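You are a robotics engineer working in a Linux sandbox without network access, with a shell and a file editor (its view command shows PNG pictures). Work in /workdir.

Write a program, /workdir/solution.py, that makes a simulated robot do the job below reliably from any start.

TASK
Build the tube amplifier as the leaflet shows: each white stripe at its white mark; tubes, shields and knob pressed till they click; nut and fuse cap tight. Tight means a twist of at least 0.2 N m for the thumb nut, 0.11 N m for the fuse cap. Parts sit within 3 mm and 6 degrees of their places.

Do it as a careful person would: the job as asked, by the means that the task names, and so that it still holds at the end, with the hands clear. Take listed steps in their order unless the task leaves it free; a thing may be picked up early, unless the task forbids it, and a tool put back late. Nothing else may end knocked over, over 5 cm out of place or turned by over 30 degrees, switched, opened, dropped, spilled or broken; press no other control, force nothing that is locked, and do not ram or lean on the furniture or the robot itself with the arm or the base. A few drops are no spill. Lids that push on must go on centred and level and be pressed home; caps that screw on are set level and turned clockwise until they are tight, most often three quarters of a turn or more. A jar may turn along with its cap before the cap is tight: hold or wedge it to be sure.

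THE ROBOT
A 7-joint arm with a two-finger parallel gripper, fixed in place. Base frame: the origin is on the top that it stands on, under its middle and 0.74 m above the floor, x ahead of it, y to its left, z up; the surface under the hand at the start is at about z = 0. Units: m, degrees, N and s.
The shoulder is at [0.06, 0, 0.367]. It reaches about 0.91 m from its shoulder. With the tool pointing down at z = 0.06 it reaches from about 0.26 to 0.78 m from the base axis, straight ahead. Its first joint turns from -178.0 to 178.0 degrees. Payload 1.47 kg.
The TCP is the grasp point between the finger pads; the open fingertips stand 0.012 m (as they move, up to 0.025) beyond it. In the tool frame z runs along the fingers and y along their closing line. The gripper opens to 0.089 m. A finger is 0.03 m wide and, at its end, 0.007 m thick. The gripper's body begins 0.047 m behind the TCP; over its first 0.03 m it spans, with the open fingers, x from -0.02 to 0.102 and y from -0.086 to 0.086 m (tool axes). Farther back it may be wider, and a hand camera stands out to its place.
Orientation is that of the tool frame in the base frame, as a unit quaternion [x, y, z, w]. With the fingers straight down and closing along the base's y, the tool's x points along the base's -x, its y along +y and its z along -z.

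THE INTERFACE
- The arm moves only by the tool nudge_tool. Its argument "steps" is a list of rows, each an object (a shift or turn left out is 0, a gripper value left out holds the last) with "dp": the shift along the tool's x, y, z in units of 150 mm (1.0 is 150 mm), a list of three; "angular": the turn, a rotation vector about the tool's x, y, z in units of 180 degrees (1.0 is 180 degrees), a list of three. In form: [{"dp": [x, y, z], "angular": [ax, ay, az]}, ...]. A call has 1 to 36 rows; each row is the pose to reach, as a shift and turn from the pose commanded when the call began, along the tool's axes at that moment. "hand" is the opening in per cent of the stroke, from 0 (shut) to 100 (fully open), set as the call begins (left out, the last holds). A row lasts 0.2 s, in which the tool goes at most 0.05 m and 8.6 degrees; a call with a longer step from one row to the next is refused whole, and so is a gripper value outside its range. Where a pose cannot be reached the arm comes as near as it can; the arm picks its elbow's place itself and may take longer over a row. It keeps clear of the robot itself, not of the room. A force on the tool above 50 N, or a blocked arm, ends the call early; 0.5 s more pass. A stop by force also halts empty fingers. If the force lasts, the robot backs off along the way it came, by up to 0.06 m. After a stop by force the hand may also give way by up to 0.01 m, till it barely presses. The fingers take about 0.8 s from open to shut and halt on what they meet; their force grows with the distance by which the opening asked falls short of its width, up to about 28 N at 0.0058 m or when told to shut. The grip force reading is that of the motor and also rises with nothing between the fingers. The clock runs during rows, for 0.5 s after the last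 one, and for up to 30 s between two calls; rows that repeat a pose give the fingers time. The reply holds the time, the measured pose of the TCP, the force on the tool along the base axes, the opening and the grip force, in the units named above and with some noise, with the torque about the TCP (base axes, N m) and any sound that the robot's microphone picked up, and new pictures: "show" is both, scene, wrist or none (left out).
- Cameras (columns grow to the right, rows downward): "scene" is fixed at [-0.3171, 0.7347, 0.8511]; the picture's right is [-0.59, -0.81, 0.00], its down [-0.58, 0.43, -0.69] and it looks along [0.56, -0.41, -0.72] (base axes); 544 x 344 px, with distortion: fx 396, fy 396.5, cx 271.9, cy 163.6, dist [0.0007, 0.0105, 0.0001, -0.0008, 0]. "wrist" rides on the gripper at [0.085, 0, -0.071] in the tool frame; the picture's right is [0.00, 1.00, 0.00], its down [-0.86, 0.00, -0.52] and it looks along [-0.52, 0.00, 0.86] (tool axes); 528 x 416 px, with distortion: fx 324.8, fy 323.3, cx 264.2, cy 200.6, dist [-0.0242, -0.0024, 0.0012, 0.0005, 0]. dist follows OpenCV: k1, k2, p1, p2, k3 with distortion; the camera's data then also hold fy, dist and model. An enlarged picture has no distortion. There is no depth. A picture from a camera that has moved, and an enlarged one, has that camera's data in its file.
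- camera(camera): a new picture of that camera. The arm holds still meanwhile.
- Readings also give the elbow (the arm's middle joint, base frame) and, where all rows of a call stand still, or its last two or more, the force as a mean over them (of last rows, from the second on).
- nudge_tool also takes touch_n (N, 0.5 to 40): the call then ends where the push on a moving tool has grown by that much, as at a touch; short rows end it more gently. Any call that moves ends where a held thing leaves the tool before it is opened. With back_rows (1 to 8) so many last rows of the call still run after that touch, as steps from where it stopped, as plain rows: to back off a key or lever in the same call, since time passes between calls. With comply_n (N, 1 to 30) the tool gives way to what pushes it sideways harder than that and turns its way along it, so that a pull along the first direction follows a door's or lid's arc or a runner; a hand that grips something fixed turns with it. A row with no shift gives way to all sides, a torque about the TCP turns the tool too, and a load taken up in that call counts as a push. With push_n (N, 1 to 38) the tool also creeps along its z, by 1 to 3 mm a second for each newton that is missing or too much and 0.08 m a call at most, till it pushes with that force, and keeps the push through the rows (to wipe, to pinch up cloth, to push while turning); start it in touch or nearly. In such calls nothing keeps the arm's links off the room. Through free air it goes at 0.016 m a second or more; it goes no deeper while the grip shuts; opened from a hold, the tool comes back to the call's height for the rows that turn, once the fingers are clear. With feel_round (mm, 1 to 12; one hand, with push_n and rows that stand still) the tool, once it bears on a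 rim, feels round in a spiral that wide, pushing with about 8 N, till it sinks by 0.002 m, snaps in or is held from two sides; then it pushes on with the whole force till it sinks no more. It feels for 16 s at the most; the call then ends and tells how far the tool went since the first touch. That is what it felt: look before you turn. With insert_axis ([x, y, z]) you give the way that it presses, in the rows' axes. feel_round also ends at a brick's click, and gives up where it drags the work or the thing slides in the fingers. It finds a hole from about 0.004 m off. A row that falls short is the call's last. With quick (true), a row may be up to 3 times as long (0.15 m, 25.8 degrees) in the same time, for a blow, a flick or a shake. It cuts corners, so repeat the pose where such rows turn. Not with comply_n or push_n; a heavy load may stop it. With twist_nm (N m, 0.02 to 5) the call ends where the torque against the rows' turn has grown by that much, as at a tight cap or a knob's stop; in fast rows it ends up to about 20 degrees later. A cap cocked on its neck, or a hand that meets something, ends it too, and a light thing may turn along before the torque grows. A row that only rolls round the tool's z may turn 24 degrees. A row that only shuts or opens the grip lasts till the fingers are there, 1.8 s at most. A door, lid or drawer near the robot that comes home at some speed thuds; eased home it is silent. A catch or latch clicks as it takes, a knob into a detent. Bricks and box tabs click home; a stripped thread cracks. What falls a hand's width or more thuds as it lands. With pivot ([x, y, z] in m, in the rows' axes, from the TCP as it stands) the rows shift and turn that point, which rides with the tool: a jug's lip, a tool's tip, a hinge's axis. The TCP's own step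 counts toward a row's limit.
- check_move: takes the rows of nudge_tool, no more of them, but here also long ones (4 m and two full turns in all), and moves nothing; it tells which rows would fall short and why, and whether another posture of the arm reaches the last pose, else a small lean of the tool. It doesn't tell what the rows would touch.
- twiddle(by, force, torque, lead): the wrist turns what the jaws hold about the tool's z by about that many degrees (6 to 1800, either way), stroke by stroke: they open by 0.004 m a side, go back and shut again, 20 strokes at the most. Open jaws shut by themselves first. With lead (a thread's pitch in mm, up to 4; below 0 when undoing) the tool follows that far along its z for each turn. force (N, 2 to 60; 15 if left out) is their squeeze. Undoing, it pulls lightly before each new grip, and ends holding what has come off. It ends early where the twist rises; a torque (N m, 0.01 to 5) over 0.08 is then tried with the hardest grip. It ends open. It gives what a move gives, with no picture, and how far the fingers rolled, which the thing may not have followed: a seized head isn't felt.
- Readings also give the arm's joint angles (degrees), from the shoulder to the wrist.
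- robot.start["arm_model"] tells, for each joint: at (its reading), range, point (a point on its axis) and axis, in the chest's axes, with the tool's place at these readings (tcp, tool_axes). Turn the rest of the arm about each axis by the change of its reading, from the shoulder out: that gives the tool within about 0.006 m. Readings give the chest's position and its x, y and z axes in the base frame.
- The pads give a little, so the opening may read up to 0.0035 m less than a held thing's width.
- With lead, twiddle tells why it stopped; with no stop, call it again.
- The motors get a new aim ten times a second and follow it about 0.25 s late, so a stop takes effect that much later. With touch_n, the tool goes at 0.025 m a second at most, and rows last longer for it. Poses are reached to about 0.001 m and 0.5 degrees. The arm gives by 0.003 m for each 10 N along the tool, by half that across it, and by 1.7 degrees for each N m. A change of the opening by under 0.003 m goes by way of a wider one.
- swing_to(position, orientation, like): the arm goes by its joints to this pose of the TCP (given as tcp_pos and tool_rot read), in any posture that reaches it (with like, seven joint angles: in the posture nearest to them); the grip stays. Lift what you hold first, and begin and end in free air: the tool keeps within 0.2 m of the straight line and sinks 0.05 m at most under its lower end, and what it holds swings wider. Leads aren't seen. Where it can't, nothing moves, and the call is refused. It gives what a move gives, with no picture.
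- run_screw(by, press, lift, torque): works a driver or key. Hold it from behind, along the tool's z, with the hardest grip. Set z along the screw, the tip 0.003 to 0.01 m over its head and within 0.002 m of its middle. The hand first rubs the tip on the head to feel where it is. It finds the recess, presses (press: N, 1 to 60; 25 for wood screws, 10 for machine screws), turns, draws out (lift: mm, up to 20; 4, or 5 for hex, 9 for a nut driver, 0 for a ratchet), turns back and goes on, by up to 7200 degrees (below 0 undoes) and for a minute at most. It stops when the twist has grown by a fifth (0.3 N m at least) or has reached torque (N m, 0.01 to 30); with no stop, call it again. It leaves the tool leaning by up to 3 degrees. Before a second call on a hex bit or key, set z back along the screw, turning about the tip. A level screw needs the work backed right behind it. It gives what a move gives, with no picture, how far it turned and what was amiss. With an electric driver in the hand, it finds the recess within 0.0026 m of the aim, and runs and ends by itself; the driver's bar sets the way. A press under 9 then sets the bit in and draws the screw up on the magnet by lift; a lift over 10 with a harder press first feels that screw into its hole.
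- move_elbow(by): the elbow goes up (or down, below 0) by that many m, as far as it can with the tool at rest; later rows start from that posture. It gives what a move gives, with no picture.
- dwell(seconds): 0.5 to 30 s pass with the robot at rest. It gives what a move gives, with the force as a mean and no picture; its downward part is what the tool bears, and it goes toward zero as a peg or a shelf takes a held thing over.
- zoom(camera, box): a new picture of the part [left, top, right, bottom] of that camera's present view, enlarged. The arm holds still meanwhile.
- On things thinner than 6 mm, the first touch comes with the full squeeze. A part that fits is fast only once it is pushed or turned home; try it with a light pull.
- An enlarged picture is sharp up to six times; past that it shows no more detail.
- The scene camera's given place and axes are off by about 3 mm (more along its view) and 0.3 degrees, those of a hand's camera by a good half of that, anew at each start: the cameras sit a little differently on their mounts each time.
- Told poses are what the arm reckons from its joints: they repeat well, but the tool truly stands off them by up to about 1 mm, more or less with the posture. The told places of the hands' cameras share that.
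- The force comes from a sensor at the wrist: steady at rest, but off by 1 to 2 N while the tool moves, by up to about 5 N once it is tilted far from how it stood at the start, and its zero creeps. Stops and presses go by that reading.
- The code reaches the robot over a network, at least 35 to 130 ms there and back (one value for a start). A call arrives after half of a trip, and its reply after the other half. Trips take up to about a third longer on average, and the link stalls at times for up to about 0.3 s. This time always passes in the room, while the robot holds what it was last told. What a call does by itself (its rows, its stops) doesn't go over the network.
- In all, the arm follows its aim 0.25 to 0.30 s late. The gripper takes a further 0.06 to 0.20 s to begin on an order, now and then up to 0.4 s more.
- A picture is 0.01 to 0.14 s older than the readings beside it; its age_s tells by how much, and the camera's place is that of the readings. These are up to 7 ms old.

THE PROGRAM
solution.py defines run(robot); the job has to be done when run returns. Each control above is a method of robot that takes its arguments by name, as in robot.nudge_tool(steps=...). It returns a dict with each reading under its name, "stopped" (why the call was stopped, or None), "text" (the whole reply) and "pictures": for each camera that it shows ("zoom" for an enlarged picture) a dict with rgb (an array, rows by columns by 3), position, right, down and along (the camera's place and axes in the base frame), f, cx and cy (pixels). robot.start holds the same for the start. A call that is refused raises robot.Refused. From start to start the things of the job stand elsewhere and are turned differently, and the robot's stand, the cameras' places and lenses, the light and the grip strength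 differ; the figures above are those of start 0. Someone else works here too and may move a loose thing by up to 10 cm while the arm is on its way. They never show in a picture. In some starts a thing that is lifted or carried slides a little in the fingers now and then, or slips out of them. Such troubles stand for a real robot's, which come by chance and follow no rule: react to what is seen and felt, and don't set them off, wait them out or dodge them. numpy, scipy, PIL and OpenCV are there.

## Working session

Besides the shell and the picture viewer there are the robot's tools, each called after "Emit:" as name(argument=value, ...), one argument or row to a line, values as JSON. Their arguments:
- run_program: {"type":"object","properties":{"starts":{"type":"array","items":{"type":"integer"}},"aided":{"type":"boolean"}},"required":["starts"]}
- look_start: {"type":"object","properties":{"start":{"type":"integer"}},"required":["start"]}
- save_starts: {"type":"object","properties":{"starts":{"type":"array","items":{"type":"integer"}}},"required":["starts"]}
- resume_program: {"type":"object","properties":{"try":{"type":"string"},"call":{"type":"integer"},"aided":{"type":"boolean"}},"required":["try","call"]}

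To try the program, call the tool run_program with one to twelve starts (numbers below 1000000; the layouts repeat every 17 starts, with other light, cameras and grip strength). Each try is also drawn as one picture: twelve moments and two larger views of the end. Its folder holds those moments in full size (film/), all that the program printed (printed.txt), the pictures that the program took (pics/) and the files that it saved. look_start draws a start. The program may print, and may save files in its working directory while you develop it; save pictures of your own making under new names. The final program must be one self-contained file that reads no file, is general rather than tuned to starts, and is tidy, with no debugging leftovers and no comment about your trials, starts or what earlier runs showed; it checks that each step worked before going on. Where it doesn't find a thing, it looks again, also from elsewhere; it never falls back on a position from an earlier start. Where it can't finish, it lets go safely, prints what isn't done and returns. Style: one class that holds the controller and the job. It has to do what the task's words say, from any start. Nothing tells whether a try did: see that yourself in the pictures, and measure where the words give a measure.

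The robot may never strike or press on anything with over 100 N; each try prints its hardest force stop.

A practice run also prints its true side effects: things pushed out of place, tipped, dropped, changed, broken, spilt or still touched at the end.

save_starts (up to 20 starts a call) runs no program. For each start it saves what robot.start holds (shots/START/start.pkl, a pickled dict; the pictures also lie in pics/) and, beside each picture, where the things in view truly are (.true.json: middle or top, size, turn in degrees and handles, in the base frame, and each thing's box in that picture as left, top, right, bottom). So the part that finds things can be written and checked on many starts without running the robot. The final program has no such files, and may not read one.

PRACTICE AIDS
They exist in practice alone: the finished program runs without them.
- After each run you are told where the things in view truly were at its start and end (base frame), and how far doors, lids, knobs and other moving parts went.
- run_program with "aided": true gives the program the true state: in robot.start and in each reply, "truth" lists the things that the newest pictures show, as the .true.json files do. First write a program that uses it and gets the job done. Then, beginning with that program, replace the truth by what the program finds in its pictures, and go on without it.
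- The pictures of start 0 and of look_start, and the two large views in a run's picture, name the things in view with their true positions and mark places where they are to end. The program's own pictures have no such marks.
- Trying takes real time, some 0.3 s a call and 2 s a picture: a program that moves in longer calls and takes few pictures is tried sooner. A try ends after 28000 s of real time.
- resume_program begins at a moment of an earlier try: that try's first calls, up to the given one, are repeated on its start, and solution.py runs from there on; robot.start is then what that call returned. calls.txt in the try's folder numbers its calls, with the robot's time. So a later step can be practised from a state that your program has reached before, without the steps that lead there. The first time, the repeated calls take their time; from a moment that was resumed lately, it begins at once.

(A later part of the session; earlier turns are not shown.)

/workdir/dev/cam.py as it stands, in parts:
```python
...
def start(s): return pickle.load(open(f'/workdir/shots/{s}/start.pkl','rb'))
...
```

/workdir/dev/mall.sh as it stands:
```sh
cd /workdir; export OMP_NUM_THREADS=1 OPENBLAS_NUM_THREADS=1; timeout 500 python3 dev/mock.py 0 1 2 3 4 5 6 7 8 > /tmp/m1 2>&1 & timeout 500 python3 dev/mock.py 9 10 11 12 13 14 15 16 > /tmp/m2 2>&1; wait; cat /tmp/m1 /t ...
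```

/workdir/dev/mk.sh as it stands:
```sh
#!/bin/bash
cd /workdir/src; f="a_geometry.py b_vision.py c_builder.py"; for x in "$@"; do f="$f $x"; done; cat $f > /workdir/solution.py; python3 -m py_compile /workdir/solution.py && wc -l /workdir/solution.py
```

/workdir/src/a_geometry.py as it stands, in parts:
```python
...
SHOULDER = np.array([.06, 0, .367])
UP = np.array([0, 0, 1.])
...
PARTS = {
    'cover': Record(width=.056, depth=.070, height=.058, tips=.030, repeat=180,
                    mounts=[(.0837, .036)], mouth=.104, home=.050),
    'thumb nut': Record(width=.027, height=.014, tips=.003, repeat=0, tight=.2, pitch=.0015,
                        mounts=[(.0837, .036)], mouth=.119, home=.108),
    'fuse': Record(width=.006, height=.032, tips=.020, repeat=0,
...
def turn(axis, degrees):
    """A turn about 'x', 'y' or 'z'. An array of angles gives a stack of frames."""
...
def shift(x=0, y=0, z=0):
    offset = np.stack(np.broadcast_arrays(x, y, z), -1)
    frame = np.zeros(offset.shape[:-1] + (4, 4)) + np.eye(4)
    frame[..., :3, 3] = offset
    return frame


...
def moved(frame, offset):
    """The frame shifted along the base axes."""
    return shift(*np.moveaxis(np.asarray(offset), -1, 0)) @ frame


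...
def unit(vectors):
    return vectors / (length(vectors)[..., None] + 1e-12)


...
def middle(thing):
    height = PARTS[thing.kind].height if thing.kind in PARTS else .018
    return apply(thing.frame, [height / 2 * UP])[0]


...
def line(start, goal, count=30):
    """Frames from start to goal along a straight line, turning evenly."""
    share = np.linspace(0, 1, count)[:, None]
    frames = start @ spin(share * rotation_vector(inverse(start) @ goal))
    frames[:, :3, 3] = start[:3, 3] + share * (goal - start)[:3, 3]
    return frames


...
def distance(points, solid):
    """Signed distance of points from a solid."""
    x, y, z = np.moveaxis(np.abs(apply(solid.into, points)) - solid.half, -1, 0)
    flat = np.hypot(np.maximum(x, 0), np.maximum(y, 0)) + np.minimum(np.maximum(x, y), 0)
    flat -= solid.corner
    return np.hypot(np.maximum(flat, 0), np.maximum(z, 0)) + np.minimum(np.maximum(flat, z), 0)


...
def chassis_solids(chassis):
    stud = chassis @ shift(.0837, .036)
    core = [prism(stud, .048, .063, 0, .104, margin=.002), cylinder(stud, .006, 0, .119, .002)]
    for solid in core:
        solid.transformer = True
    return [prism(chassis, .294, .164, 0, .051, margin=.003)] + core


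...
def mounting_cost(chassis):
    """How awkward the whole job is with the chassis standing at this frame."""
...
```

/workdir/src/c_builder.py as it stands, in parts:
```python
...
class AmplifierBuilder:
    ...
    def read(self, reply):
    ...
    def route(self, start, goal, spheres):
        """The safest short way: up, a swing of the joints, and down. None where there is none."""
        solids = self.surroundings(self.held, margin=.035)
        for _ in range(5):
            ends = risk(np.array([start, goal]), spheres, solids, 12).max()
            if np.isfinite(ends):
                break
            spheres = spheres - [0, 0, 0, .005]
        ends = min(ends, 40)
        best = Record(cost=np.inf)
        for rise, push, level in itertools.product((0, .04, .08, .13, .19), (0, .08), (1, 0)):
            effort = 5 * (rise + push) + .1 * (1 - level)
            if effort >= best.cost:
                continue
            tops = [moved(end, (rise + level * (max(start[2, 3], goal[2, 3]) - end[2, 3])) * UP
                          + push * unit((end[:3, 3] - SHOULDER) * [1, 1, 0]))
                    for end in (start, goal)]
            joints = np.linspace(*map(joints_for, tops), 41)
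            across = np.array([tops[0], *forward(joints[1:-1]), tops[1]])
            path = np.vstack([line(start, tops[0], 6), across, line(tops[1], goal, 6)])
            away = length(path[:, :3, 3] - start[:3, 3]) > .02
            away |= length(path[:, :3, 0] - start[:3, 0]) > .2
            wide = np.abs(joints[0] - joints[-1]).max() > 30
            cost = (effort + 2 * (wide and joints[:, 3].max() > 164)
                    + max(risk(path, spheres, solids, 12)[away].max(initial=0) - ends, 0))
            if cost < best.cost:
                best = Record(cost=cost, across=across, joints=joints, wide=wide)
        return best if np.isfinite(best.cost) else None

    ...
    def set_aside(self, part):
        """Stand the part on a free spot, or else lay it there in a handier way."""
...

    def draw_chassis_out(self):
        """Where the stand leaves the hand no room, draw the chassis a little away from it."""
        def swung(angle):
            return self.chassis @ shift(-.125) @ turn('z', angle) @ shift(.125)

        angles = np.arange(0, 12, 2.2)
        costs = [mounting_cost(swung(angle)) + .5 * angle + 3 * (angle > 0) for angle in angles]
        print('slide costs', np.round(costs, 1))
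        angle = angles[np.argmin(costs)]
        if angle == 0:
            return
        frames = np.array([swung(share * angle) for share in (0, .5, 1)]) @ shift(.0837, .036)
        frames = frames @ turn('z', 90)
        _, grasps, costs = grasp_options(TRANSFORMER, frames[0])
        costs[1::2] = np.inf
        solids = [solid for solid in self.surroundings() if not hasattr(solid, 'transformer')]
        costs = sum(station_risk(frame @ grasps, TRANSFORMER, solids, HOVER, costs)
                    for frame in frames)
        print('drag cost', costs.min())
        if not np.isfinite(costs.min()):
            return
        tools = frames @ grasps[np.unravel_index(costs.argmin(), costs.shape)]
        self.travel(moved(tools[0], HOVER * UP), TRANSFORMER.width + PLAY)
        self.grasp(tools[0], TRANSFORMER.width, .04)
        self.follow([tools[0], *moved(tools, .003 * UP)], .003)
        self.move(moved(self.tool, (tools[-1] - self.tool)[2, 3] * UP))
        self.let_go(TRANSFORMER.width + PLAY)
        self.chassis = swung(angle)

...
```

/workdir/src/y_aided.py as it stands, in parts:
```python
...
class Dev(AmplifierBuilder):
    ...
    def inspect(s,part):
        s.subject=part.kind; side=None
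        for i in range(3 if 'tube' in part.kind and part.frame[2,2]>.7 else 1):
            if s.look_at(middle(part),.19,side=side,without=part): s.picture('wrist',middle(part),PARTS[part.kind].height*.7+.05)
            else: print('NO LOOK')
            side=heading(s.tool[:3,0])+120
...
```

```bash
cd /workdir && python3 - <<'E'
p='/workdir/src/c_builder.py'; s=open(p).read()
old=s[s.index("        for rise, push, level in"):s.index("            joints = np.linspace(*map(joints_for, tops), 41)")]
s=s.replace(old,'''        for rise, pull, level in itertools.product((0, .04, .08, .13, .2), (0, .5, 1), (1, 0)):
            effort = 5 * rise + .6 * pull + .1 * (1 - level)
            if effort >= best.cost:
                continue
            tops = []
            for end in (start, goal):
                outward = (end[:3, 3] - SHOULDER) * [1, 1, 0]
                lift = rise + level * (max(start[2, 3], goal[2, 3]) - end[2, 3])
                tops.append(moved(end, lift * UP + pull * (.38 * unit(outward) - outward)))
''')
s=s.replace("line(start, tops[0], 6), across, line(tops[1], goal, 6)","line(start, tops[0], 10), across, line(tops[1], goal, 10)")
old=s[s.index("    def draw_chassis_out"):s.index("        frames = np.array([swung(share")]
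s=s.replace(old,'''    def draw_chassis_out(self):
        """Where the stand leaves the hand no room, draw the chassis a little away from it."""
        def swung(angle):
            return self.chassis @ shift(-.125) @ turn('z', angle) @ shift(.125)

        def in_the_way(angle):
            before, after = (chassis_solids(frame)[0] for frame in (self.chassis, swung(angle)))
            gaps = [[distance(middle(thing)[None], body)[0] for body in (before, after)]
                    for thing in self.loose]
            return [thing for thing, (first, last) in zip(self.loose, gaps)
                    if last < min(first - .003, .045 if thing.kind != 'holder' else .07)]

        angles = np.arange(0, 12, 2.2)
        costs = [mounting_cost(swung(angle)) + .5 * angle + 5 * (angle > 0)
                 + 3 * len(in_the_way(angle)) for angle in angles]
        print('slide costs', np.round(costs, 1))
        angle = angles[np.argmin(costs)]
        if angle == 0:
            return
        for thing in in_the_way(angle):
            if thing.kind in PARTS:
                self.inspect(thing)
                self.set_aside(thing)
''')
open(p,'w').write(s)
E
sed -i 's/txt=re.sub(r.slide costs [^,]*,.., *txt)/txt=txt/' dev/mock.py; dev/mk.sh y_aided.py && bash dev/mall.sh | cut -c1-330
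```

```text
1067 /workdir/solution.py
0 15s cpu, 418 robot slide costs [14.9 17.7 16.7 16.2 16. 16.6] | cover 2.0/8 | nut 7.3/16 | fuse 2.1/16 | cap 5.8/16 | knob 9.3/25 | tall 0.1/0 | tall stand tall 0.8/55 0.0/0 | short 1.0/8 | short 0.0/0 | shield 1.4/8 | shield 2.1/16 strokes 120
1 22s cpu, 451 robot slide costs [ 9. 13.9 13.9 14.3 14.8 15.5] | cover 0.6/8 | nut 5.5/8 | fuse 2.7/25 | cap 4.2/16 | knob 4.6/16 | tall stand tall 0.6/45 0.0/0 | tall stand tall 0.6/45 0.0/0 | short 0.5/8 | short 0.0/0 | shield 1.0/8 | shield 1.0/8 strokes 155
2 19s cpu, 469 robot slide costs [231.8 74.4 36.5 28.2 20. 19.2] drag 1.1 | cover 0.3/8 | nut 4.8/8 | fuse 1.9/16 | cap 5.1/16 | knob 2.0/16 | tall stand tall 1.9/65 0.3/8 | tall stand tall 1.1/65 0.3/8 | short 2.2/16 | short 3.5/16 | shield 3.1/16 | shield 2.5/16 strokes 135
3 17s cpu, 428 robot slide costs [214.6 26.2 18.8 17.8 20.2 20.6] drag 1.4 | cover 0.3/8 | nut 4.9/8 | fuse 2.2/16 | cap 5.8/16 | knob 2.9/16 | tall 0.3/8 | tall stand tall 1.0/55 0.0/0 | short 2.1/16 | short 0.6/8 | shield 2.4/16 | shield 1.2/8 strokes 120
4 14s cpu, 395 robot slide costs [25.3 29.7 29.1 24.9 23.5 21.5] drag 2.6 | cover 0.3/8 | nut 6.0/16 | fuse 2.4/16 | cap 6.4/16 | knob 3.1/16 | tall 0.3/8 | tall 0.0/0 | short 2.2/16 | short 0.6/8 | shield 2.4/16 | shield 1.3/8 strokes 110
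5 17s cpu, 470 robot slide costs [ 4.2 10.1 10.7 11.6 12.5 13.5] | cover 0.1/0 | nut 8.1/25 | fuse 1.0/16 | cap 3.1/16 | knob 1.4/8 | tall stand tall None lay tall None stand shield 0.1/0 stand tall 4.1/90 0.0/0 | tall stand tall 2.3/78 0.0/0 | short 0.4/8 | short 0.2/0 | shield 1.1/8 | shield 0.6/0 strokes 195
6 18s cpu, 427 robot slide costs [16. 19.2 18.1 16.5 16.4 16.6] | cover 0.9/8 | nut 6.0/8 | fuse 2.5/16 | cap 6.2/25 | knob 6.6/25 | tall 0.2/0 | tall stand tall 2.2/65 0.0/0 | short 1.9/16 | short 0.3/8 | shield 1.9/8 | shield 0.6/0 strokes 110
7 15s cpu, 438 robot slide costs [19. 20.6 18.5 17.7 20.3 20.4] drag 1.1 | cover 0.3/8 | nut 5.6/8 | fuse 2.2/16 | cap 5.9/16 | knob 4.3/16 | tall 0.3/8 | tall stand tall 2.3/65 0.5/8 | short 2.4/16 | short 1.1/16 | shield 2.6/16 | shield 1.8/8 strokes 120
8 14s cpu, 464 robot slide costs [20.2 25.9 23.8 22. 21.2 21. ] | cover 1.0/8 | nut 6.3/16 | fuse 2.8/25 | cap 7.4/25 | knob 9.7/25 | tall stand tall 1.0/65 0.3/8 | tall stand tall 1.6/55 0.0/0 | short 2.3/16 | short stand short 0.8/45 0.4/8 | shield 2.5/16 | shield 1.0/8 strokes 90
9 15s cpu, 483 robot slide costs [30.9 28.3 20.9 20.1 23.1 23.2] stand nut 0.0/0 drag 0.9 slide: the fingers did not close on it | cover 0.4/8 | nut 5.2/8 | fuse 4.1/25 | cap 13.0/25 | knob 4.4/16 | tall 0.4/8 | tall stand tall 4.1/78 0.3/8 | short 2.7/25 | short 1.3/16 | shield 3.5/16 | shield 2.3/16 strokes 45
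10 14s cpu, 453 robot slide costs [ 6.6 12. 15.4 16.1 16.9 17.9] | cover 0.2/0 | nut 4.7/0 | fuse 1.6/16 | cap 4.2/16 | knob 1.8/8 | tall 0.3/8 | tall stand tall 3.0/90 0.1/0 | short 1.6/16 | short stand short 2.1/65 1.1/16 | shield 2.5/16 | shield 2.1/16 strokes 150
11 18s cpu, 416 robot slide costs [13.3 16.9 16.8 19.7 19.4 22.7] | cover 1.1/16 | nut 6.3/16 | fuse 1.8/16 | cap 5.2/16 | knob 6.1/25 | tall 0.1/0 | tall stand tall 1.2/65 0.1/0 | short 0.7/8 | short 0.0/0 | shield 1.1/8 | shield 0.3/0 strokes 130
12 24s cpu, 469 robot slide costs [ 4.8 10.4 11. 11.8 12.7 13.6] | cover None stand cover 0.3/8 0.1/0 | nut 5.6/16 | fuse 1.0/16 | cap 3.5/16 | knob 2.1/16 | tall stand tall 1.9/65 0.0/0 | tall stand tall 1.6/45 0.0/0 | short 0.3/8 | short 0.0/0 | shield 0.9/8 | shield 0.9/8 strokes 195
13 17s cpu, 515 robot slide costs [23.9 28.9 23. 21.6 20.8 20.8] stand cap 0.0/0 drag 1.3 slide: the fingers did not close on it | cover 0.7/8 | nut 5.9/8 | fuse 2.9/25 | cap 8.5/25 | knob 8.0/25 | tall stand tall 2.0/78 0.3/8 | tall stand tall 8.8/78 0.1/0 | short 2.8/16 | short stand short 1.6/78 0.9/8 | shield 2.9/16 | shield
14 13s cpu, 416 robot slide costs [ 4.7 10.3 11.1 11.8 12.6 13.6] | cover 0.0/0 | nut 5.8/16 | fuse 1.0/16 | cap 3.5/16 | knob 2.0/16 | tall 0.0/0 | tall stand tall 2.5/55 0.0/0 | short 0.3/8 | short 0.0/0 | shield 1.0/8 | shield 0.4/0 strokes 195
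15 17s cpu, 488 robot slide costs [ 4.6 10.5 11.5 12.5 13.5 14.5] | cover 0.0/0 | nut 4.5/0 | fuse 0.3/8 | cap 1.5/8 | knob 0.1/0 | tall stand tall 1.0/55 0.1/0 | tall stand tall None lay tall 2.8/90 stand tall 1.0/45 0.3/8 | short 1.0/16 | short 2.7/16 | shield 1.9/8 | shield 2.9/16 strokes 325
16 20s cpu, 503 robot slide costs [ 5.7 10.1 10.4 14.4 15.4 16.4] | cover 2.1/8 | nut 4.7/0 | fuse 0.5/8 | cap 5.1/8 | knob None stand knob 2.7/25 2.4/16 | tall stand tall 0.9/55 0.0/0 | tall stand tall None lay tall None stand shield 0.0/0 stand tall 1.0/55 0.0/0 | short 0.0/0 | short 0.0/0 | shield 0.3/0 | shield 0.3/0 strokes
```

```bash
cd /workdir && dev/mk.sh y_aided.py z_log.py
```

```text
1107 /workdir/solution.py
```

Emit:
run_program(
  starts=[37,32,38,39,43,47],
  aided=true,
)

```text
start 37: the program ran to its end; ended at 2050 s after 1732 calls; force stops 0; side effects: none; picture: runs/016_start37/film.png
truly, at the start (base frame, m): amplifier chassis middle [0.259, -0.105, 0.06], turned -142.0 degrees; transformer cover middle [0.13, -0.333, 0.029], turned -139.0 degrees; tall vacuum tube middle [0.64, -0.049, 0.017], turned -151.0 degrees; tall vacuum tube middle [0.409, 0.087, 0.056], turned -177.0 degrees; short vacuum tube middle [0.516, -0.038, 0.037], turned 109.0 degrees; short vacuum tube middle [0.558, 0.217, 0.037], turned 7.0 degrees; tube shield middle [0.296, 0.184, 0.039], turned 37.0 degrees; tube shield middle [0.465, 0.253, 0.039], turned -88.0 degrees; thumb nut middle [0.406, -0.16, 0.007], turned -6.0 degrees; fuse cap middle [0.227, -0.398, 0.013], turned 28.0 degrees; amplifier knob middle [0.078, -0.385, 0.009], turned 118.0 degrees; leaflet middle [0.483, -0.302, 0.133], turned -137.0 degrees; fuse block middle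 [0.098, -0.255, 0.007], turned -136.0 degrees
truly, at the end (base frame, m): amplifier chassis middle [0.244, -0.095, 0.06], turned -148.0 degrees; transformer cover middle [0.194, -0.169, 0.079], turned -148.0 degrees; tall vacuum tube middle [0.34, -0.084, 0.102], turned -151.0 degrees; tall vacuum tube middle [0.279, -0.122, 0.102], turned -148.0 degrees; short vacuum tube middle [0.238, -0.056, 0.088], turned -147.0 degrees; short vacuum tube middle [0.299, -0.018, 0.088], turned -148.0 degrees; tube shield middle [0.238, -0.056, 0.089], turned -38.0 degrees; tube shield middle [0.299, -0.018, 0.089], turned -128.0 degrees; thumb nut middle [0.193, -0.169, 0.115], turned 158.0 degrees; fuse cap middle [0.18, -0.081, 0.075], turned 140.0 degrees; amplifier knob middle [0.195, -0.499, 0.009], turned 120.0 degrees; tube holder middle [0.455, 0.068, 0.009], turned -157.0 degrees; leaflet middle [0.483, -0.302, 0.133], turned -137.0 degrees; fuse block middle [0.098, -0.255, 0.007], turned -136.0 degrees
slide costs [214.6  26.2  18.8  17.8  20.2  20.6]
drag cost 1.4029591606323386
slide: the fingers did not close on it
height cover 51.5 False
height cover -1.9 False
seat [([0.218, -0.183, 0.079], -142.0, 0)] [ 0.2152 -0.1849  0.079 ] -142.0
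height thumb nut 11.2 False
stroke 0 -115 turned 115 left 10.7 [ 0.7 -0.2  0.1] twist 0.001
stroke 95 -115 turned 325 left 9.9 [10.9  4.6 -0.1] twist -0.0
stroke 95 -115 turned 535 left 9.0 [11.1  5.3  0.2] twist 0.008
stroke 95 -115 turned 745 left 8.1 [10.2  6.3  3.2] twist 0.024
stroke 95 -115 turned 955 left 7.2 [9.4 7.6 3.4] twist 0.013
cpu 42.600223908 calls 1732 pics 139 robot time 2049.9

start 32: the program ran to its end; ended at 1588 s after 1291 calls; force stops 0; side effects: none; picture: runs/016_start32/film.png
truly, at the start (base frame, m): amplifier chassis middle [0.292, 0.134, 0.06], turned -23.0 degrees; fuse middle [0.482, -0.005, 0.016], turned -30.0 degrees; tall vacuum tube middle [0.105, 0.525, 0.017], turned 136.0 degrees; tall vacuum tube middle [0.092, 0.278, 0.017], turned -7.0 degrees; short vacuum tube middle [0.126, 0.374, 0.037], turned 35.0 degrees; short vacuum tube middle [0.13, 0.463, 0.037], turned 101.0 degrees; tube shield middle [-0.057, 0.411, 0.039], turned -62.0 degrees; tube shield middle [-0.006, 0.47, 0.039], turned 142.0 degrees; thumb nut middle [0.544, -0.051, 0.007], turned -43.0 degrees; fuse cap middle [0.52, 0.049, 0.013], turned 8.0 degrees; amplifier knob middle [0.483, -0.24, 0.009], turned 171.0 degrees; fuse block middle [0.482, -0.005, 0.007], turned -30.0 degrees; leaflet middle [0.474, 0.312, 0.133], turned -46.0 degrees
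truly, at the end (base frame, m): amplifier chassis middle [0.271, 0.103, 0.06], turned -34.0 degrees; transformer cover middle [0.36, 0.087, 0.079], turned -34.0 degrees; tall vacuum tube middle [0.282, 0.147, 0.102], turned -34.0 degrees; tall vacuum tube middle [0.356, 0.186, 0.017], turned 90.0 degrees; short vacuum tube middle [0.238, 0.082, 0.088], turned -34.0 degrees; short vacuum tube middle [0.178, 0.123, 0.088], turned -33.0 degrees; tube shield middle [0.238, 0.082, 0.089], turned -84.0 degrees; tube shield middle [0.178, 0.123, 0.089], turned -135.0 degrees; thumb nut middle [0.36, 0.087, 0.115], turned -44.0 degrees; fuse cap middle [0.284, 0.039, 0.075], turned 18.0 degrees; amplifier knob middle [0.332, 0.007, 0.062], turned -34.0 degrees; tube holder middle [-0.016, 0.249, 0.009], turned -9.0 degrees; leaflet middle [0.474, 0.312, 0.133], turned -46.0 degrees; fuse block middle [0.482, -0.006, 0.007], turned -30.0 degrees
slide costs [ 4.6 10.5 11.5 12.5 13.5 14.5]
height cover 31.7 False
height cover -1.3 False
seat [([0.382, 0.135, 0.079], -24.0, 0)] [0.3831 0.1344 0.079 ] -23.0
height thumb nut 9.2 False
stroke 0 -175 turned 175 left 8.5 [-3.3  1.6 -0.6] twist -0.001
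stroke 20 -175 turned 370 left 7.7 [-5.4  0.9  4.2] twist 0.02
stroke 20 -175 turned 565 left 6.8 [-11.3   1.7   8.3] twist 0.012
stroke 20 -175 turned 760 left 6.0 [-14.1   2.2   7.6] twist 0.02
stroke 20 -175 turned 955 left 5.2 [-14.3   4.7   3. ] twist 0.027
stroke 20 -175 turned 1150 left 4.4 [-15.8   4.3   5.7] twist 0.015
stroke 20 -175 turned 1345 left 3.6 [-11.5   1.4   2.5] twist 0.016
cpu 27.02026621 calls 1291 pics 90 robot time 1588.4

start 38: the program ran to its end; ended at 2406 s after 2085 calls; force stops 0; side effects: none; picture: runs/016_start38/film.png
truly, at the start (base frame, m): amplifier chassis middle [0.255, 0.085, 0.06], turned -97.0 degrees; tall vacuum tube middle [0.34, 0.37, 0.056], turned -74.0 degrees; tall vacuum tube middle [0.271, 0.299, 0.056], turned -109.0 degrees; short vacuum tube middle [0.341, 0.3, 0.042], turned -64.0 degrees; short vacuum tube middle [0.212, 0.524, 0.037], turned -96.0 degrees; tube shield middle [0.169, 0.334, 0.039], turned 80.0 degrees; tube shield middle [0.245, 0.457, 0.039], turned -4.0 degrees; thumb nut middle [0.258, -0.109, 0.007], turned -155.0 degrees; fuse cap middle [0.313, -0.107, 0.013], turned 124.0 degrees; amplifier knob middle [0.447, -0.181, 0.009], turned 53.0 degrees; tube holder middle [0.306, 0.335, 0.009], turned -89.0 degrees
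truly, at the end (base frame, m): amplifier chassis middle [0.236, 0.088, 0.06], turned -102.0 degrees; transformer cover middle [0.254, 0.001, 0.079], turned 78.0 degrees; tall vacuum tube middle [0.28, 0.095, 0.102], turned -102.0 degrees; tall vacuum tube middle [0.295, 0.165, 0.102], turned -102.0 degrees; short vacuum tube middle [0.204, 0.111, 0.088], turned -103.0 degrees; short vacuum tube middle [0.219, 0.182, 0.088], turned -102.0 degrees; tube shield middle [0.204, 0.111, 0.089], turned 18.0 degrees; tube shield middle [0.219, 0.182, 0.089], turned -32.0 degrees; thumb nut middle [0.254, 0.0, 0.115], turned 126.0 degrees; fuse cap middle [0.181, 0.053, 0.075], turned -143.0 degrees; amplifier knob middle [0.547, -0.25, 0.009], turned -130.0 degrees; tube holder middle [0.306, 0.335, 0.009], turned -89.0 degrees; leaflet middle [0.516, 0.184, 0.133], turned -92.0 degrees; fuse block middle [0.312, -0.179, 0.007], turned -76.0 degrees
slide costs [25.3 29.7 29.1 24.9 23.5 21.5]
drag cost 2.610803465336756
slide: the fingers did not close on it
height cover 53.0 False
height cover 0.1 False
seat [([0.281, 0.0, 0.079], 83.0, 0)] [ 0.2805 -0.0025  0.079 ] -97.0
height thumb nut 10.4 False
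stroke 0 -90 turned 90 left 10.0 [ 0.3  0.3 -0.1] twist 0.001
stroke 65 -90 turned 245 left 9.4 [1.7 8.9 3.6] twist 0.013
stroke 65 -90 turned 400 left 8.7 [ 5.9 11.   0.1] twist 0.032
stroke 65 -90 turned 555 left 8.1 [ 6.4 15.   2.2] twist 0.035
stroke 65 -90 turned 710 left 7.4 [ 5.4 14.3  0.1] twist 0.025
cpu 47.859810687 calls 2085 pics 145 robot time 2406.4

start 39: the program ran to its end; ended at 4813 s after 4236 calls; force stops 0; side effects: none; picture: runs/016_start39/film.png
truly, at the start (base frame, m): amplifier chassis middle [0.325, -0.098, 0.06], turned -126.0 degrees; transformer cover middle [0.142, -0.408, 0.029], turned -19.0 degrees; tall vacuum tube middle [0.74, 0.167, 0.017], turned 111.0 degrees; tall vacuum tube middle [0.332, 0.144, 0.017], turned -38.0 degrees; short vacuum tube middle [0.592, 0.077, 0.042], turned -127.0 degrees; short vacuum tube middle [0.403, 0.285, 0.037], turned -19.0 degrees; tube shield middle [0.719, 0.204, 0.039], turned -2.0 degrees; tube shield middle [0.641, 0.263, 0.039], turned 148.0 degrees; thumb nut middle [0.219, 0.007, 0.007], turned 134.0 degrees; fuse cap middle [0.159, -0.246, 0.013], turned -90.0 degrees; amplifier knob middle [0.263, -0.343, 0.009], turned 68.0 degrees; leaflet middle [0.554, -0.216, 0.133], turned -133.0 degrees; tube holder middle [0.607, 0.124, 0.009], turned -152.0 degrees
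truly, at the end (base frame, m): amplifier chassis middle [0.28, -0.08, 0.06], turned -134.0 degrees; transformer cover middle [0.249, -0.164, 0.079], turned -135.0 degrees; tall vacuum tube middle [0.372, -0.046, 0.102], turned -134.0 degrees; tall vacuum tube middle [0.321, -0.098, 0.102], turned -134.0 degrees; short vacuum tube middle [0.265, -0.044, 0.088], turned -133.0 degrees; short vacuum tube middle [0.316, 0.008, 0.088], turned -134.0 degrees; tube shield middle [0.265, -0.044, 0.089], turned 36.0 degrees; tube shield middle [0.316, 0.008, 0.089], turned 117.0 degrees; thumb nut middle [0.249, -0.164, 0.115], turned -110.0 degrees; fuse cap middle [0.215, -0.081, 0.075], turned -32.0 degrees; amplifier knob middle [0.175, -0.123, 0.062], turned -135.0 degrees; leaflet middle [0.554, -0.216, 0.133], turned -133.0 degrees; fuse block middle [0.071, -0.159, 0.007], turned -166.0 degrees; tube holder middle [0.607, 0.124, 0.009], turned -152.0 degrees
slide costs [ 4.2 10.1 10.7 11.6 12.5 13.5]
height cover 50.8 False
height cover -0.9 False
seat [([0.307, -0.186, 0.079], -126.0, 0)] [ 0.3049 -0.1869  0.079 ] -126.0
height thumb nut 9.0 False
stroke 0 -185 turned 185 left 8.2 [ 1.6  1.6 -0.8] twist 0.002
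stroke 85 -185 turned 455 left 7.1 [2.1 2.5 2.2] twist -0.01
stroke 85 -185 turned 725 left 6.0 [-0.9  2.1  3.4] twist -0.009
stroke 85 -185 turned 995 left 4.9 [0.1 3.4 4.3] twist 0.035
stroke 85 -185 turned 1265 left 3.7 [0.6 3.5 4. ] twist -0.007
stroke 85 -185 turned 1535 left 2.6 [0.1 1.4 2.8] twist -0.036
stroke 85 -185 turned 1805 left 1.5 [-1.6 -0.1  3.8] twist 0.009
cpu 45.733370266 calls 4236 pics 142 robot time 4812.7

start 43: the program ran to its end; ended at 1826 s after 1481 calls; force stops 0; side effects: none; picture: runs/016_start43/film.png
truly, at the start (base frame, m): amplifier chassis middle [0.24, -0.116, 0.06], turned -130.0 degrees; transformer cover middle [0.11, -0.368, 0.029], turned 25.0 degrees; tall vacuum tube middle [0.597, -0.112, 0.017], turned -26.0 degrees; tall vacuum tube middle [0.431, 0.069, 0.056], turned 174.0 degrees; short vacuum tube middle [0.45, -0.106, 0.037], turned -30.0 degrees; short vacuum tube middle [0.498, 0.085, 0.042], turned -176.0 degrees; tube shield middle [0.249, 0.113, 0.039], turned 114.0 degrees; tube shield middle [0.57, 0.154, 0.039], turned 163.0 degrees; thumb nut middle [0.249, -0.293, 0.007], turned 77.0 degrees; fuse cap middle [0.084, -0.246, 0.013], turned 97.0 degrees; leaflet middle [0.432, -0.342, 0.133], turned -136.0 degrees; fuse block middle [0.004, -0.322, 0.007], turned -106.0 degrees
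truly, at the end (base frame, m): amplifier chassis middle [0.232, -0.115, 0.06], turned -134.0 degrees; transformer cover middle [0.202, -0.199, 0.079], turned 46.0 degrees; tall vacuum tube middle [0.273, -0.133, 0.102], turned -135.0 degrees; short vacuum tube middle [0.217, -0.079, 0.088], turned -135.0 degrees; short vacuum tube middle [0.267, -0.027, 0.088], turned -136.0 degrees; tube shield middle [0.217, -0.079, 0.089], turned 57.0 degrees; tube shield middle [0.323, 0.398, 0.039], turned 30.0 degrees; thumb nut middle [0.201, -0.2, 0.115], turned -140.0 degrees; fuse cap middle [0.458, 0.261, 0.013], turned 0.0 degrees; amplifier knob middle [0.127, -0.159, 0.062], turned -143.0 degrees
slide costs [30.9 28.3 20.9 20.1 23.1 23.2]
drag cost 0.9343305673064628
slide: the fingers did not close on it
height cover 56.7 False
height cover 3.3 False
height cover 3.2 False
height cover 3.2 False
cover: it does not go in
height cover 50.5 False
height cover -0.5 False
seat [([0.215, -0.201, 0.079], 50.0, 0)] [ 0.2138 -0.2033  0.079 ] -130.0
height thumb nut 11.3 False
cpu 64.285017381 calls 1481 pics 168 robot time 1825.7

start 47: the program ran to its end; ended at 1618 s after 1424 calls; force stops 0; side effects: none; picture: runs/016_start47/film.png
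truly, at the start (base frame, m): amplifier chassis middle [0.272, -0.058, 0.06], turned -126.0 degrees; transformer cover middle [0.15, -0.367, 0.029], turned 97.0 degrees; tall vacuum tube middle [0.616, 0.166, 0.017], turned 134.0 degrees; tall vacuum tube middle [0.524, -0.105, 0.017], turned -42.0 degrees; short vacuum tube middle [0.645, 0.093, 0.015], turned 57.0 degrees; short vacuum tube middle [0.412, 0.154, 0.037], turned 123.0 degrees; tube shield middle [0.594, 0.26, 0.039], turned -50.0 degrees; tube shield middle [0.639, -0.023, 0.039], turned 116.0 degrees; fuse cap middle [0.328, -0.201, 0.013], turned -104.0 degrees; amplifier knob middle [-0.016, -0.299, 0.009], turned -84.0 degrees; leaflet middle [0.522, -0.268, 0.133], turned -135.0 degrees
truly, at the end (base frame, m): amplifier chassis middle [0.24, -0.039, 0.06], turned -133.0 degrees; transformer cover middle [0.21, -0.123, 0.079], turned 47.0 degrees; tall vacuum tube middle [0.282, -0.056, 0.102], turned -132.0 degrees; tall vacuum tube middle [0.331, -0.004, 0.102], turned -133.0 degrees; short vacuum tube middle [0.274, 0.049, 0.088], turned -133.0 degrees; short vacuum tube middle [0.225, -0.003, 0.088], turned -134.0 degrees; tube shield middle [0.225, -0.003, 0.089], turned -104.0 degrees; tube shield middle [0.274, 0.049, 0.089], turned 77.0 degrees; fuse cap middle [0.175, -0.041, 0.075], turned 102.0 degrees; amplifier knob middle [0.372, 0.412, 0.009], turned -40.0 degrees; tube holder middle [0.509, 0.092, 0.009], turned -133.0 degrees; leaflet middle [0.523, -0.268, 0.133], turned -135.0 degrees
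slide costs [23.9 28.9 23.  21.6 20.8 20.8]
drag cost 1.308551887568592
slide: the fingers did not close on it
height cover 53.9 False
height cover -0.1 False
seat [([0.254, -0.146, 0.079], 54.0, 0)] [ 0.2519 -0.1469  0.079 ] -126.0
height thumb nut 10.0 False
stroke 0 -80 turned 80 left 9.7 [-0.4  0.6  3.7] twist 0.008
stroke 65 -80 turned 225 left 9.1 [-2.2  5.5  6.5] twist 0.019
thumb nut: it has come off its thread
MOVED thumb nut [ 0.091 -0.447  0.007] [ 0.066 -0.473  0.014]
MOVED thumb nut [ 0.066 -0.473  0.014] [ 0.043 -0.517  0.013]
cpu 48.058793471 calls 1424 pics 175 robot time 1618.0
```

```bash
cd /workdir
for s in 37 32 39; do echo == $s; grep -E "^(stroke|thumb nut:|fuse cap:|height (thumb|fuse cap)|seat)" runs/016_start$s/log.txt | cut -c1-90 | head -28; done; grep -B7 "^slide: the fing" runs/016_start37/log.txt | cut -c1-200
```

```text
== 37
seat [([0.218, -0.183, 0.079], -142.0, 0)] [ 0.2152 -0.1849  0.079 ] -142.0
height thumb nut 11.2 False
stroke 0 -115 turned 115 left 10.7 [ 0.7 -0.2  0.1] twist 0.001
stroke 95 -115 turned 325 left 9.9 [10.9  4.6 -0.1] twist -0.0
stroke 95 -115 turned 535 left 9.0 [11.1  5.3  0.2] twist 0.008
stroke 95 -115 turned 745 left 8.1 [10.2  6.3  3.2] twist 0.024
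stroke 95 -115 turned 955 left 7.2 [9.4 7.6 3.4] twist 0.013
stroke 95 -115 turned 1165 left 6.4 [8.1 7.1 3.1] twist 0.003
stroke 95 -115 turned 1375 left 5.5 [-0.6  1.2  3.5] twist 0.014
stroke 95 -115 turned 1585 left 4.6 [-11.8  -6.7   0.3] twist 0.001
stroke 95 -115 turned 1795 left 3.7 [-9.5 -6.   0. ] twist 0.034
stroke 95 -115 turned 2005 left 2.9 [-12.2  -6.    1. ] twist 0.023
stroke 95 -115 turned 2215 left 2.0 [-10.5  -5.9   0.6] twist 0.045
stroke 95 -115 turned 2425 left 1.1 [-11.1  -6.    4.7] twist 0.039
stroke 95 68 turned 2452 left 1.0 [-0.5 -0.2  0. ] twist -0.08
stroke 95 94 turned 2452 left 1.0 [ 0.9 -1.9  0.2] twist -0.044
stroke 95 33 turned 2514 left 0.7 [-0.5 -0.6  0.1] twist 0.0
stroke 95 92 turned 2517 left 0.7 [-0.2 -1.3  0. ] twist -0.032
stroke 95 92 turned 2520 left 0.7 [-0.5 -0.8  0.1] twist -0.061
stroke 95 94 turned 2521 left 0.7 [ 1.   0.4 -0.2] twist 0.099
stroke 95 94 turned 2522 left 0.7 [-0.5 -0.5  0. ] twist -0.02
stroke 95 93 turned 2524 left 0.7 [-0.4 -0.8 -0.1] twist -0.021
stroke 95 94 turned 2525 left 0.7 [-0.1 -1.2  0. ] twist -0.022
stroke 95 1 turned 2619 left 0.3 [ 1.3 -0.6  0. ] twist -0.034
stroke 95 93 turned 2621 left 0.3 [-0.6 -0.6  0.4] twist 0.0
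stroke 95 93 turned 2623 left 0.3 [ 0.3 -0.7  0. ] twist -0.032
stroke 95 94 turned 2624 left 0.3 [-0.2 -0.7 -0.1] twist -0.021
stroke 95 60 turned 2659 left 0.1 [-0.2  0.3  0. ] twist -0.059
== 32
seat [([0.382, 0.135, 0.079], -24.0, 0)] [0.3831 0.1344 0.079 ] -23.0
height thumb nut 9.2 False
stroke 0 -175 turned 175 left 8.5 [-3.3  1.6 -0.6] twist -0.001
stroke 20 -175 turned 370 left 7.7 [-5.4  0.9  4.2] twist 0.02
stroke 20 -175 turned 565 left 6.8 [-11.3   1.7   8.3] twist 0.012
stroke 20 -175 turned 760 left 6.0 [-14.1   2.2   7.6] twist 0.02
stroke 20 -175 turned 955 left 5.2 [-14.3   4.7   3. ] twist 0.027
stroke 20 -175 turned 1150 left 4.4 [-15.8   4.3   5.7] twist 0.015
stroke 20 -175 turned 1345 left 3.6 [-11.5   1.4   2.5] twist 0.016
stroke 20 -175 turned 1540 left 2.8 [-13.8  -3.    8.9] twist -0.007
stroke 20 -175 turned 1735 left 2.0 [-8.6 -2.8  5.5] twist -0.005
stroke 20 -175 turned 1930 left 1.2 [ 2.  -5.4  0.1] twist -0.003
stroke 20 -175 turned 2125 left 0.3 [15.2 -5.2  0.2] twist -0.017
stroke 20 -175 turned 2320 left 0.0 [12.  -8.9  0. ] twist 0.106
stroke 20 -155 turned 2495 left 0.0 [-0.9 -0.7  1.1] twist -0.013
stroke 20 -82 turned 2596 left 0.0 [-1.2 -1.3 -0.2] twist -0.034
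stroke 20 -77 turned 2693 left 0.0 [-1.4 -1.   0.2] twist -0.02
stroke 20 -72 turned 2786 left 0.0 [-0.8 -0.8  0.4] twist -0.018
stroke 20 -84 turned 2890 left 0.0 [-0.5  0.1  0.2] twist -0.024
stroke 20 -71 turned 2981 left 0.0 [ 0.1 -0.4  0.2] twist 0.014
stroke 20 -175 turned 3176 left 0.0 [-19.1   4.1   8.7] twist 0.027
stroke 20 -8 turned 3203 left 0.0 [2.1 3.5 0.2] twist 0.009
stroke 20 -175 turned 3398 left 0.0 [-11.6   3.8   4.6] twist 0.015
stroke 20 -127 turned 3546 left 0.0 [-1.   0.5  0.5] twist -0.034
stroke 20 -131 turned 3696 left 0.0 [ 0.3  1.6 -0.3] twist -0.186
stroke 20 15 turned 3701 left 0.0 [1.2 0.5 0.2] twist -0.234
stroke 20 12 turned 3709 left 0.0 [ 0.7  1.2 -0.3] twist -0.043
stroke 20 12 turned 3717 left 0.0 [1.  0.4 0.4] twist -0.002
== 39
seat [([0.307, -0.186, 0.079], -126.0, 0)] [ 0.3049 -0.1869  0.079 ] -126.0
height thumb nut 9.0 False
stroke 0 -185 turned 185 left 8.2 [ 1.6  1.6 -0.8] twist 0.002
stroke 85 -185 turned 455 left 7.1 [2.1 2.5 2.2] twist -0.01
stroke 85 -185 turned 725 left 6.0 [-0.9  2.1  3.4] twist -0.009
stroke 85 -185 turned 995 left 4.9 [0.1 3.4 4.3] twist 0.035
stroke 85 -185 turned 1265 left 3.7 [0.6 3.5 4. ] twist -0.007
stroke 85 -185 turned 1535 left 2.6 [0.1 1.4 2.8] twist -0.036
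stroke 85 -185 turned 1805 left 1.5 [-1.6 -0.1  3.8] twist 0.009
stroke 85 -185 turned 2075 left 0.4 [-1.9 -0.2  1.7] twist -0.061
stroke 85 -185 turned 2345 left 0.0 [-4.1 -2.2  0.9] twist 0.088
stroke 85 8 turned 2422 left 0.0 [-0.5 -1.2  0.4] twist 0.024
stroke 85 37 turned 2470 left 0.0 [ 0.  -1.4  0. ] twist 0.015
stroke 85 38 turned 2517 left 0.0 [ 0.2 -1.8  0. ] twist -0.027
stroke 85 67 turned 2535 left 0.0 [-0.3 -2.7  0.1] twist 0.09
stroke 85 36 turned 2585 left 0.0 [ 1.1 -3.5  0.4] twist 0.015
stroke 85 37 turned 2633 left 0.0 [ 0.7 -2.   0.3] twist 0.032
stroke 85 36 turned 2682 left 0.0 [-0.6 -1.4  0.3] twist -0.081
stroke 85 36 turned 2731 left 0.0 [ 0.  -0.6 -0.1] twist -0.102
stroke 85 -2 turned 2817 left 0.0 [-0.9 -0.3  0.2] twist -0.12
stroke 85 35 turned 2868 left 0.0 [-0.9 -2.5 -0.1] twist 0.027
stroke 85 -28 turned 2981 left 0.0 [1.2 0.7 0.3] twist 0.055
stroke 85 -28 turned 3094 left 0.0 [ 1.6  1.1 -0.1] twist 0.066
stroke 85 -58 turned 3237 left 0.0 [-0.2  1.1  0.2] twist 0.064
stroke 85 -28 turned 3350 left 0.0 [2.2 1.5 0. ] twist 0.13
stroke 85 29 turned 3405 left 0.0 [-1.  -1.3  0.1] twist -0.051
stroke 85 62 turned 3428 left 0.0 [-0.5 -0.2  0. ] twist 0.002
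stroke 85 -1 turned 3515 left 0.0 [-1.  -1.5  1.2] twist -0.083
20 draw_chassis_out/travel 5  t35 p 216.1 -186.6 192.2 F -0.2 0.2 0.4 Mz 0.0 o74.7 q -49 -26 -1 165 0 50 2 
21 require_reach/can_follow/ask check ['every row is in reach']
22 draw_chassis_out/grasp 2  t36 p 215.6 -184.9 152.7 F -0.1 0.1 0.5 Mz 0.0 o74.7 q -49 -18 -2 167 0 39 2 
23 draw_chassis_out/grasp 11 {'touch_n': 5} t39 p 216.2 -186.8 102.1 F 0.0 0.3 0.2 Mz 0.0 o74.7 q -48 -4 -2 168 0 25 2 
24 draw_chassis_out/grasp/fingers 1 {'hand': 0.0} t41 p 218.5 -185.5 102.7 F 7.4 7.5 3.5 Mz 0.24 o48.7 q -48 -4 -2 168 1 24 1 
25 grasp/let_go/fingers 1 {'hand': 84.27} t42 p 218.6 -185.4 102.7 F -0.2 0.2 0.3 Mz 0.0 o74.7 q -48 -4 -2 168 1 24 1 
26 draw_chassis_out/grasp/let_go 4  t44 p 215.8 -186.5 171.7 F -0.3 0.2 0.2 Mz 0.0 o74.7 q -48 -22 -2 166 -1 44 2 
slide: the fingers did not close on it
```

```bash
cd /workdir && for s in 37 32 38 39 43 47; do echo == $s; grep -E "^([a-z ]+: |MOVED|NO )" runs/016_start$s/log.txt | cut -c1-80 | uniq -c; grep -o "heard: [a-z ]*" runs/016_start$s/log.txt | sort | uniq -c | tr '\n' ' '; echo; grep -c "REFUSED" runs/016_start$s/log.txt; done; for s in 39 32; do grep -A200 "^height fuse cap" runs/016_start$s/log.txt | grep -E "^(stroke|height)" | head -12; done
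```

```text
== 37
      1 slide: the fingers did not close on it
      1 thumb nut: it does not get tight
      1 MOVED thumb nut [ 0.406 -0.16   0.007] [ 0.209 -0.18   0.115]
      1 NO LOOK
      2 thumb nut: it slipped out of the fingers
      1 fuse cap: it does not get tight
      1 MOVED fuse cap [ 0.227  -0.398   0.0125] [ 0.183 -0.085  0.075]
      2 fuse cap: it slipped out of the fingers
      1 knob: it slipped out of the fingers
      2 knob: there is no way to bring it there
      6 heard: snap 
0
== 32
      1 thumb nut: it does not get tight
      1 MOVED thumb nut [ 0.544 -0.051  0.007] [0.376 0.133 0.115]
      2 thumb nut: it slipped out of the fingers
      1 fuse cap: it does not get tight
      1 MOVED thumb nut [0.376 0.127 0.115] [0.37  0.113 0.115]
      1 MOVED fuse cap [0.52   0.049  0.0125] [0.3   0.058 0.075]
      1 fuse cap: it slipped out of the fingers
      1 MOVED thumb nut [0.37  0.113 0.115] [0.363 0.101 0.115]
      1 MOVED fuse cap [0.3    0.058  0.0745] [0.29  0.051 0.075]
      1 fuse cap: it slipped out of the fingers
      1 MOVED thumb nut [0.363 0.101 0.115] [0.36  0.087 0.115]
      1 MOVED fuse cap [0.29   0.051  0.0745] [0.284 0.04  0.075]
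      1 tall tube: it slipped out of the fingers
      1 MOVED tall tube [0.092 0.278 0.017] [0.356 0.186 0.017]
      2 tall tube: there is no way to take it
      6 heard: snap       1 heard: thud 
0
== 38
      1 slide: the fingers did not close on it
      1 fuse cap: it does not get tight
      1 MOVED fuse cap [ 0.313  -0.107   0.0125] [0.186 0.05  0.075]
      2 fuse cap: it slipped out of the fingers
      3 knob: there is no way to bring it there
      6 heard: snap 
0
== 39
      1 thumb nut: it does not get tight
      1 MOVED thumb nut [0.219 0.007 0.007] [ 0.302 -0.185  0.115]
      2 thumb nut: it slipped out of the fingers
      1 fuse cap: it does not get tight
      1 MOVED thumb nut [ 0.294 -0.184  0.115] [ 0.278 -0.177  0.115]
      1 MOVED fuse cap [ 0.159  -0.246   0.0125] [ 0.24  -0.096  0.075]
      1 fuse cap: it slipped out of the fingers
      1 MOVED thumb nut [ 0.278 -0.177  0.115] [ 0.259 -0.17   0.115]
      1 MOVED fuse cap [ 0.24   -0.096   0.0745] [ 0.223 -0.088  0.075]
      1 fuse cap: it slipped out of the fingers
      1 MOVED thumb nut [ 0.259 -0.17   0.115] [ 0.249 -0.164  0.115]
      1 MOVED tall tube [0.3324 0.4106 0.0505] [0.265 0.449 0.017]
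      1 MOVED tall tube [0.2476 0.3259 0.0505] [0.251 0.403 0.018]
      1 MOVED tall tube [0.3325 0.4112 0.0505] [0.295 0.465 0.017]
      1 MOVED tall tube [0.2475 0.3259 0.0505] [0.193 0.285 0.017]
      1 MOVED tall tube [0.3322 0.4115 0.0505] [0.386 0.371 0.017]
      1 tall tube: there is no way to bring it there
      1 MOVED tall tube [0.2476 0.3258 0.05  ] [0.193 0.363 0.017]
      1 MOVED tall tube [0.2474 0.3261 0.0505] [0.231 0.263 0.017]
      1 MOVED tall tube [0.3322 0.4111 0.0505] [0.292 0.466 0.017]
      7 heard: snap 
3
== 43
      1 slide: the fingers did not close on it
      1 cover: it does not go in
      1 thumb nut: it does not get tight
      1 MOVED thumb nut [0.457 0.261 0.007] [ 0.207 -0.201  0.115]
      2 thumb nut: it slipped out of the fingers
      3 fuse cap: there is no way to bring it there
      1 MOVED tall tube [-0.2444 -0.1687  0.0505] [-0.257 -0.25   0.017]
      2 NO LOOK
      1 tall tube: it slipped out of the fingers
      1 MOVED tall tube [-0.257 -0.25   0.017] [-0.256 -0.236  0.017]
      2 tall tube: the way is not free
      1 NO LOOK
      1 shield: it slipped out of the fingers
      1 MOVED shield [0.57  0.154 0.039] [0.635 0.104 0.02 ]
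      1 shield: it does not go in
      1 shield: there is no way to take it
      5 heard: snap 
3
== 47
      1 slide: the fingers did not close on it
      1 thumb nut: it has come off its thread
      1 MOVED thumb nut [ 0.091 -0.447  0.007] [ 0.066 -0.473  0.014]
      1 MOVED thumb nut [ 0.066 -0.473  0.014] [ 0.043 -0.517  0.013]
      1 thumb nut: there is no way to take it
      1 NO LOOK
      1 thumb nut: there is no way to take it
      1 fuse cap: it does not get tight
      1 MOVED fuse cap [ 0.269  -0.501   0.0125] [ 0.197 -0.064  0.075]
      1 fuse cap: it slipped out of the fingers
      1 MOVED fuse cap [ 0.197  -0.064   0.0745] [ 0.18  -0.047  0.075]
      1 fuse cap: it slipped out of the fingers
      3 knob: there is no way to bring it there
      1 MOVED tall tube [0.2362 0.3237 0.0505] [0.27  0.254 0.018]
      1 MOVED tall tube [0.2362 0.3241 0.0505] [0.26  0.359 0.017]
      1 MOVED tall tube [0.2364 0.3234 0.0505] [0.203 0.269 0.017]
      6 heard: snap 
1
height fuse cap 6.0 False
stroke 0 -110 turned 110 left 5.4 [1.1 5.  3.8] twist 0.024
stroke 70 -110 turned 290 left 4.4 [0.  3.8 5.8] twist 0.023
stroke 70 -110 turned 470 left 3.4 [2.8 0.  2.4] twist 0.001
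stroke 70 -110 turned 650 left 2.4 [-5.7 -2.9  2. ] twist 0.031
stroke 70 -110 turned 830 left 1.4 [-9.1 -7.7  7.4] twist 0.012
stroke 70 -110 turned 1010 left 0.4 [-11.5 -13.6   7.9] twist 0.007
stroke 70 17 turned 1063 left 0.1 [-0.8 -1.6  0.3] twist -0.112
stroke 70 69 turned 1064 left 0.1 [ 0.5 -1.4  0.1] twist -0.065
stroke 70 68 turned 1067 left 0.1 [-1.1 -1.2  0. ] twist -0.039
stroke 70 70 turned 1067 left 0.1 [ 0.4 -0.9  0.1] twist -0.073
stroke 70 69 turned 1068 left 0.1 [ 0.4 -1.2  0. ] twist -0.134
height fuse cap 3.6 False
stroke 0 -175 turned 175 left 2.6 [-0.2  3.5 -0.3] twist 0.005
stroke 130 -175 turned 480 left 0.9 [-4.4  6.7  0.9] twist 0.008
stroke 130 -175 turned 785 left 0.0 [-0.5 10.4 -4. ] twist 0.016
stroke 130 -175 turned 1090 left 0.0 [-0.1 12.1 -5.9] twist 0.064
stroke 130 116 turned 1104 left 0.0 [-1.3  0.1  4.8] twist -0.163
stroke 130 126 turned 1107 left 0.0 [-0.2 -0.5  0.7] twist -0.169
stroke 130 127 turned 1110 left 0.0 [ 1.1  0.9 -0.1] twist -0.149
stroke 130 121 turned 1119 left 0.0 [0.3 0.1 0.1] twist -0.17
stroke 130 126 turned 1123 left 0.0 [ 1.1  0.6 -0.1] twist -0.149
stroke 130 127 turned 1126 left 0.0 [ 2.8 -0.6  0.2] twist -0.181
stroke 130 127 turned 1128 left 0.0 [ 0.9 -0.6  0.3] twist -0.126
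```

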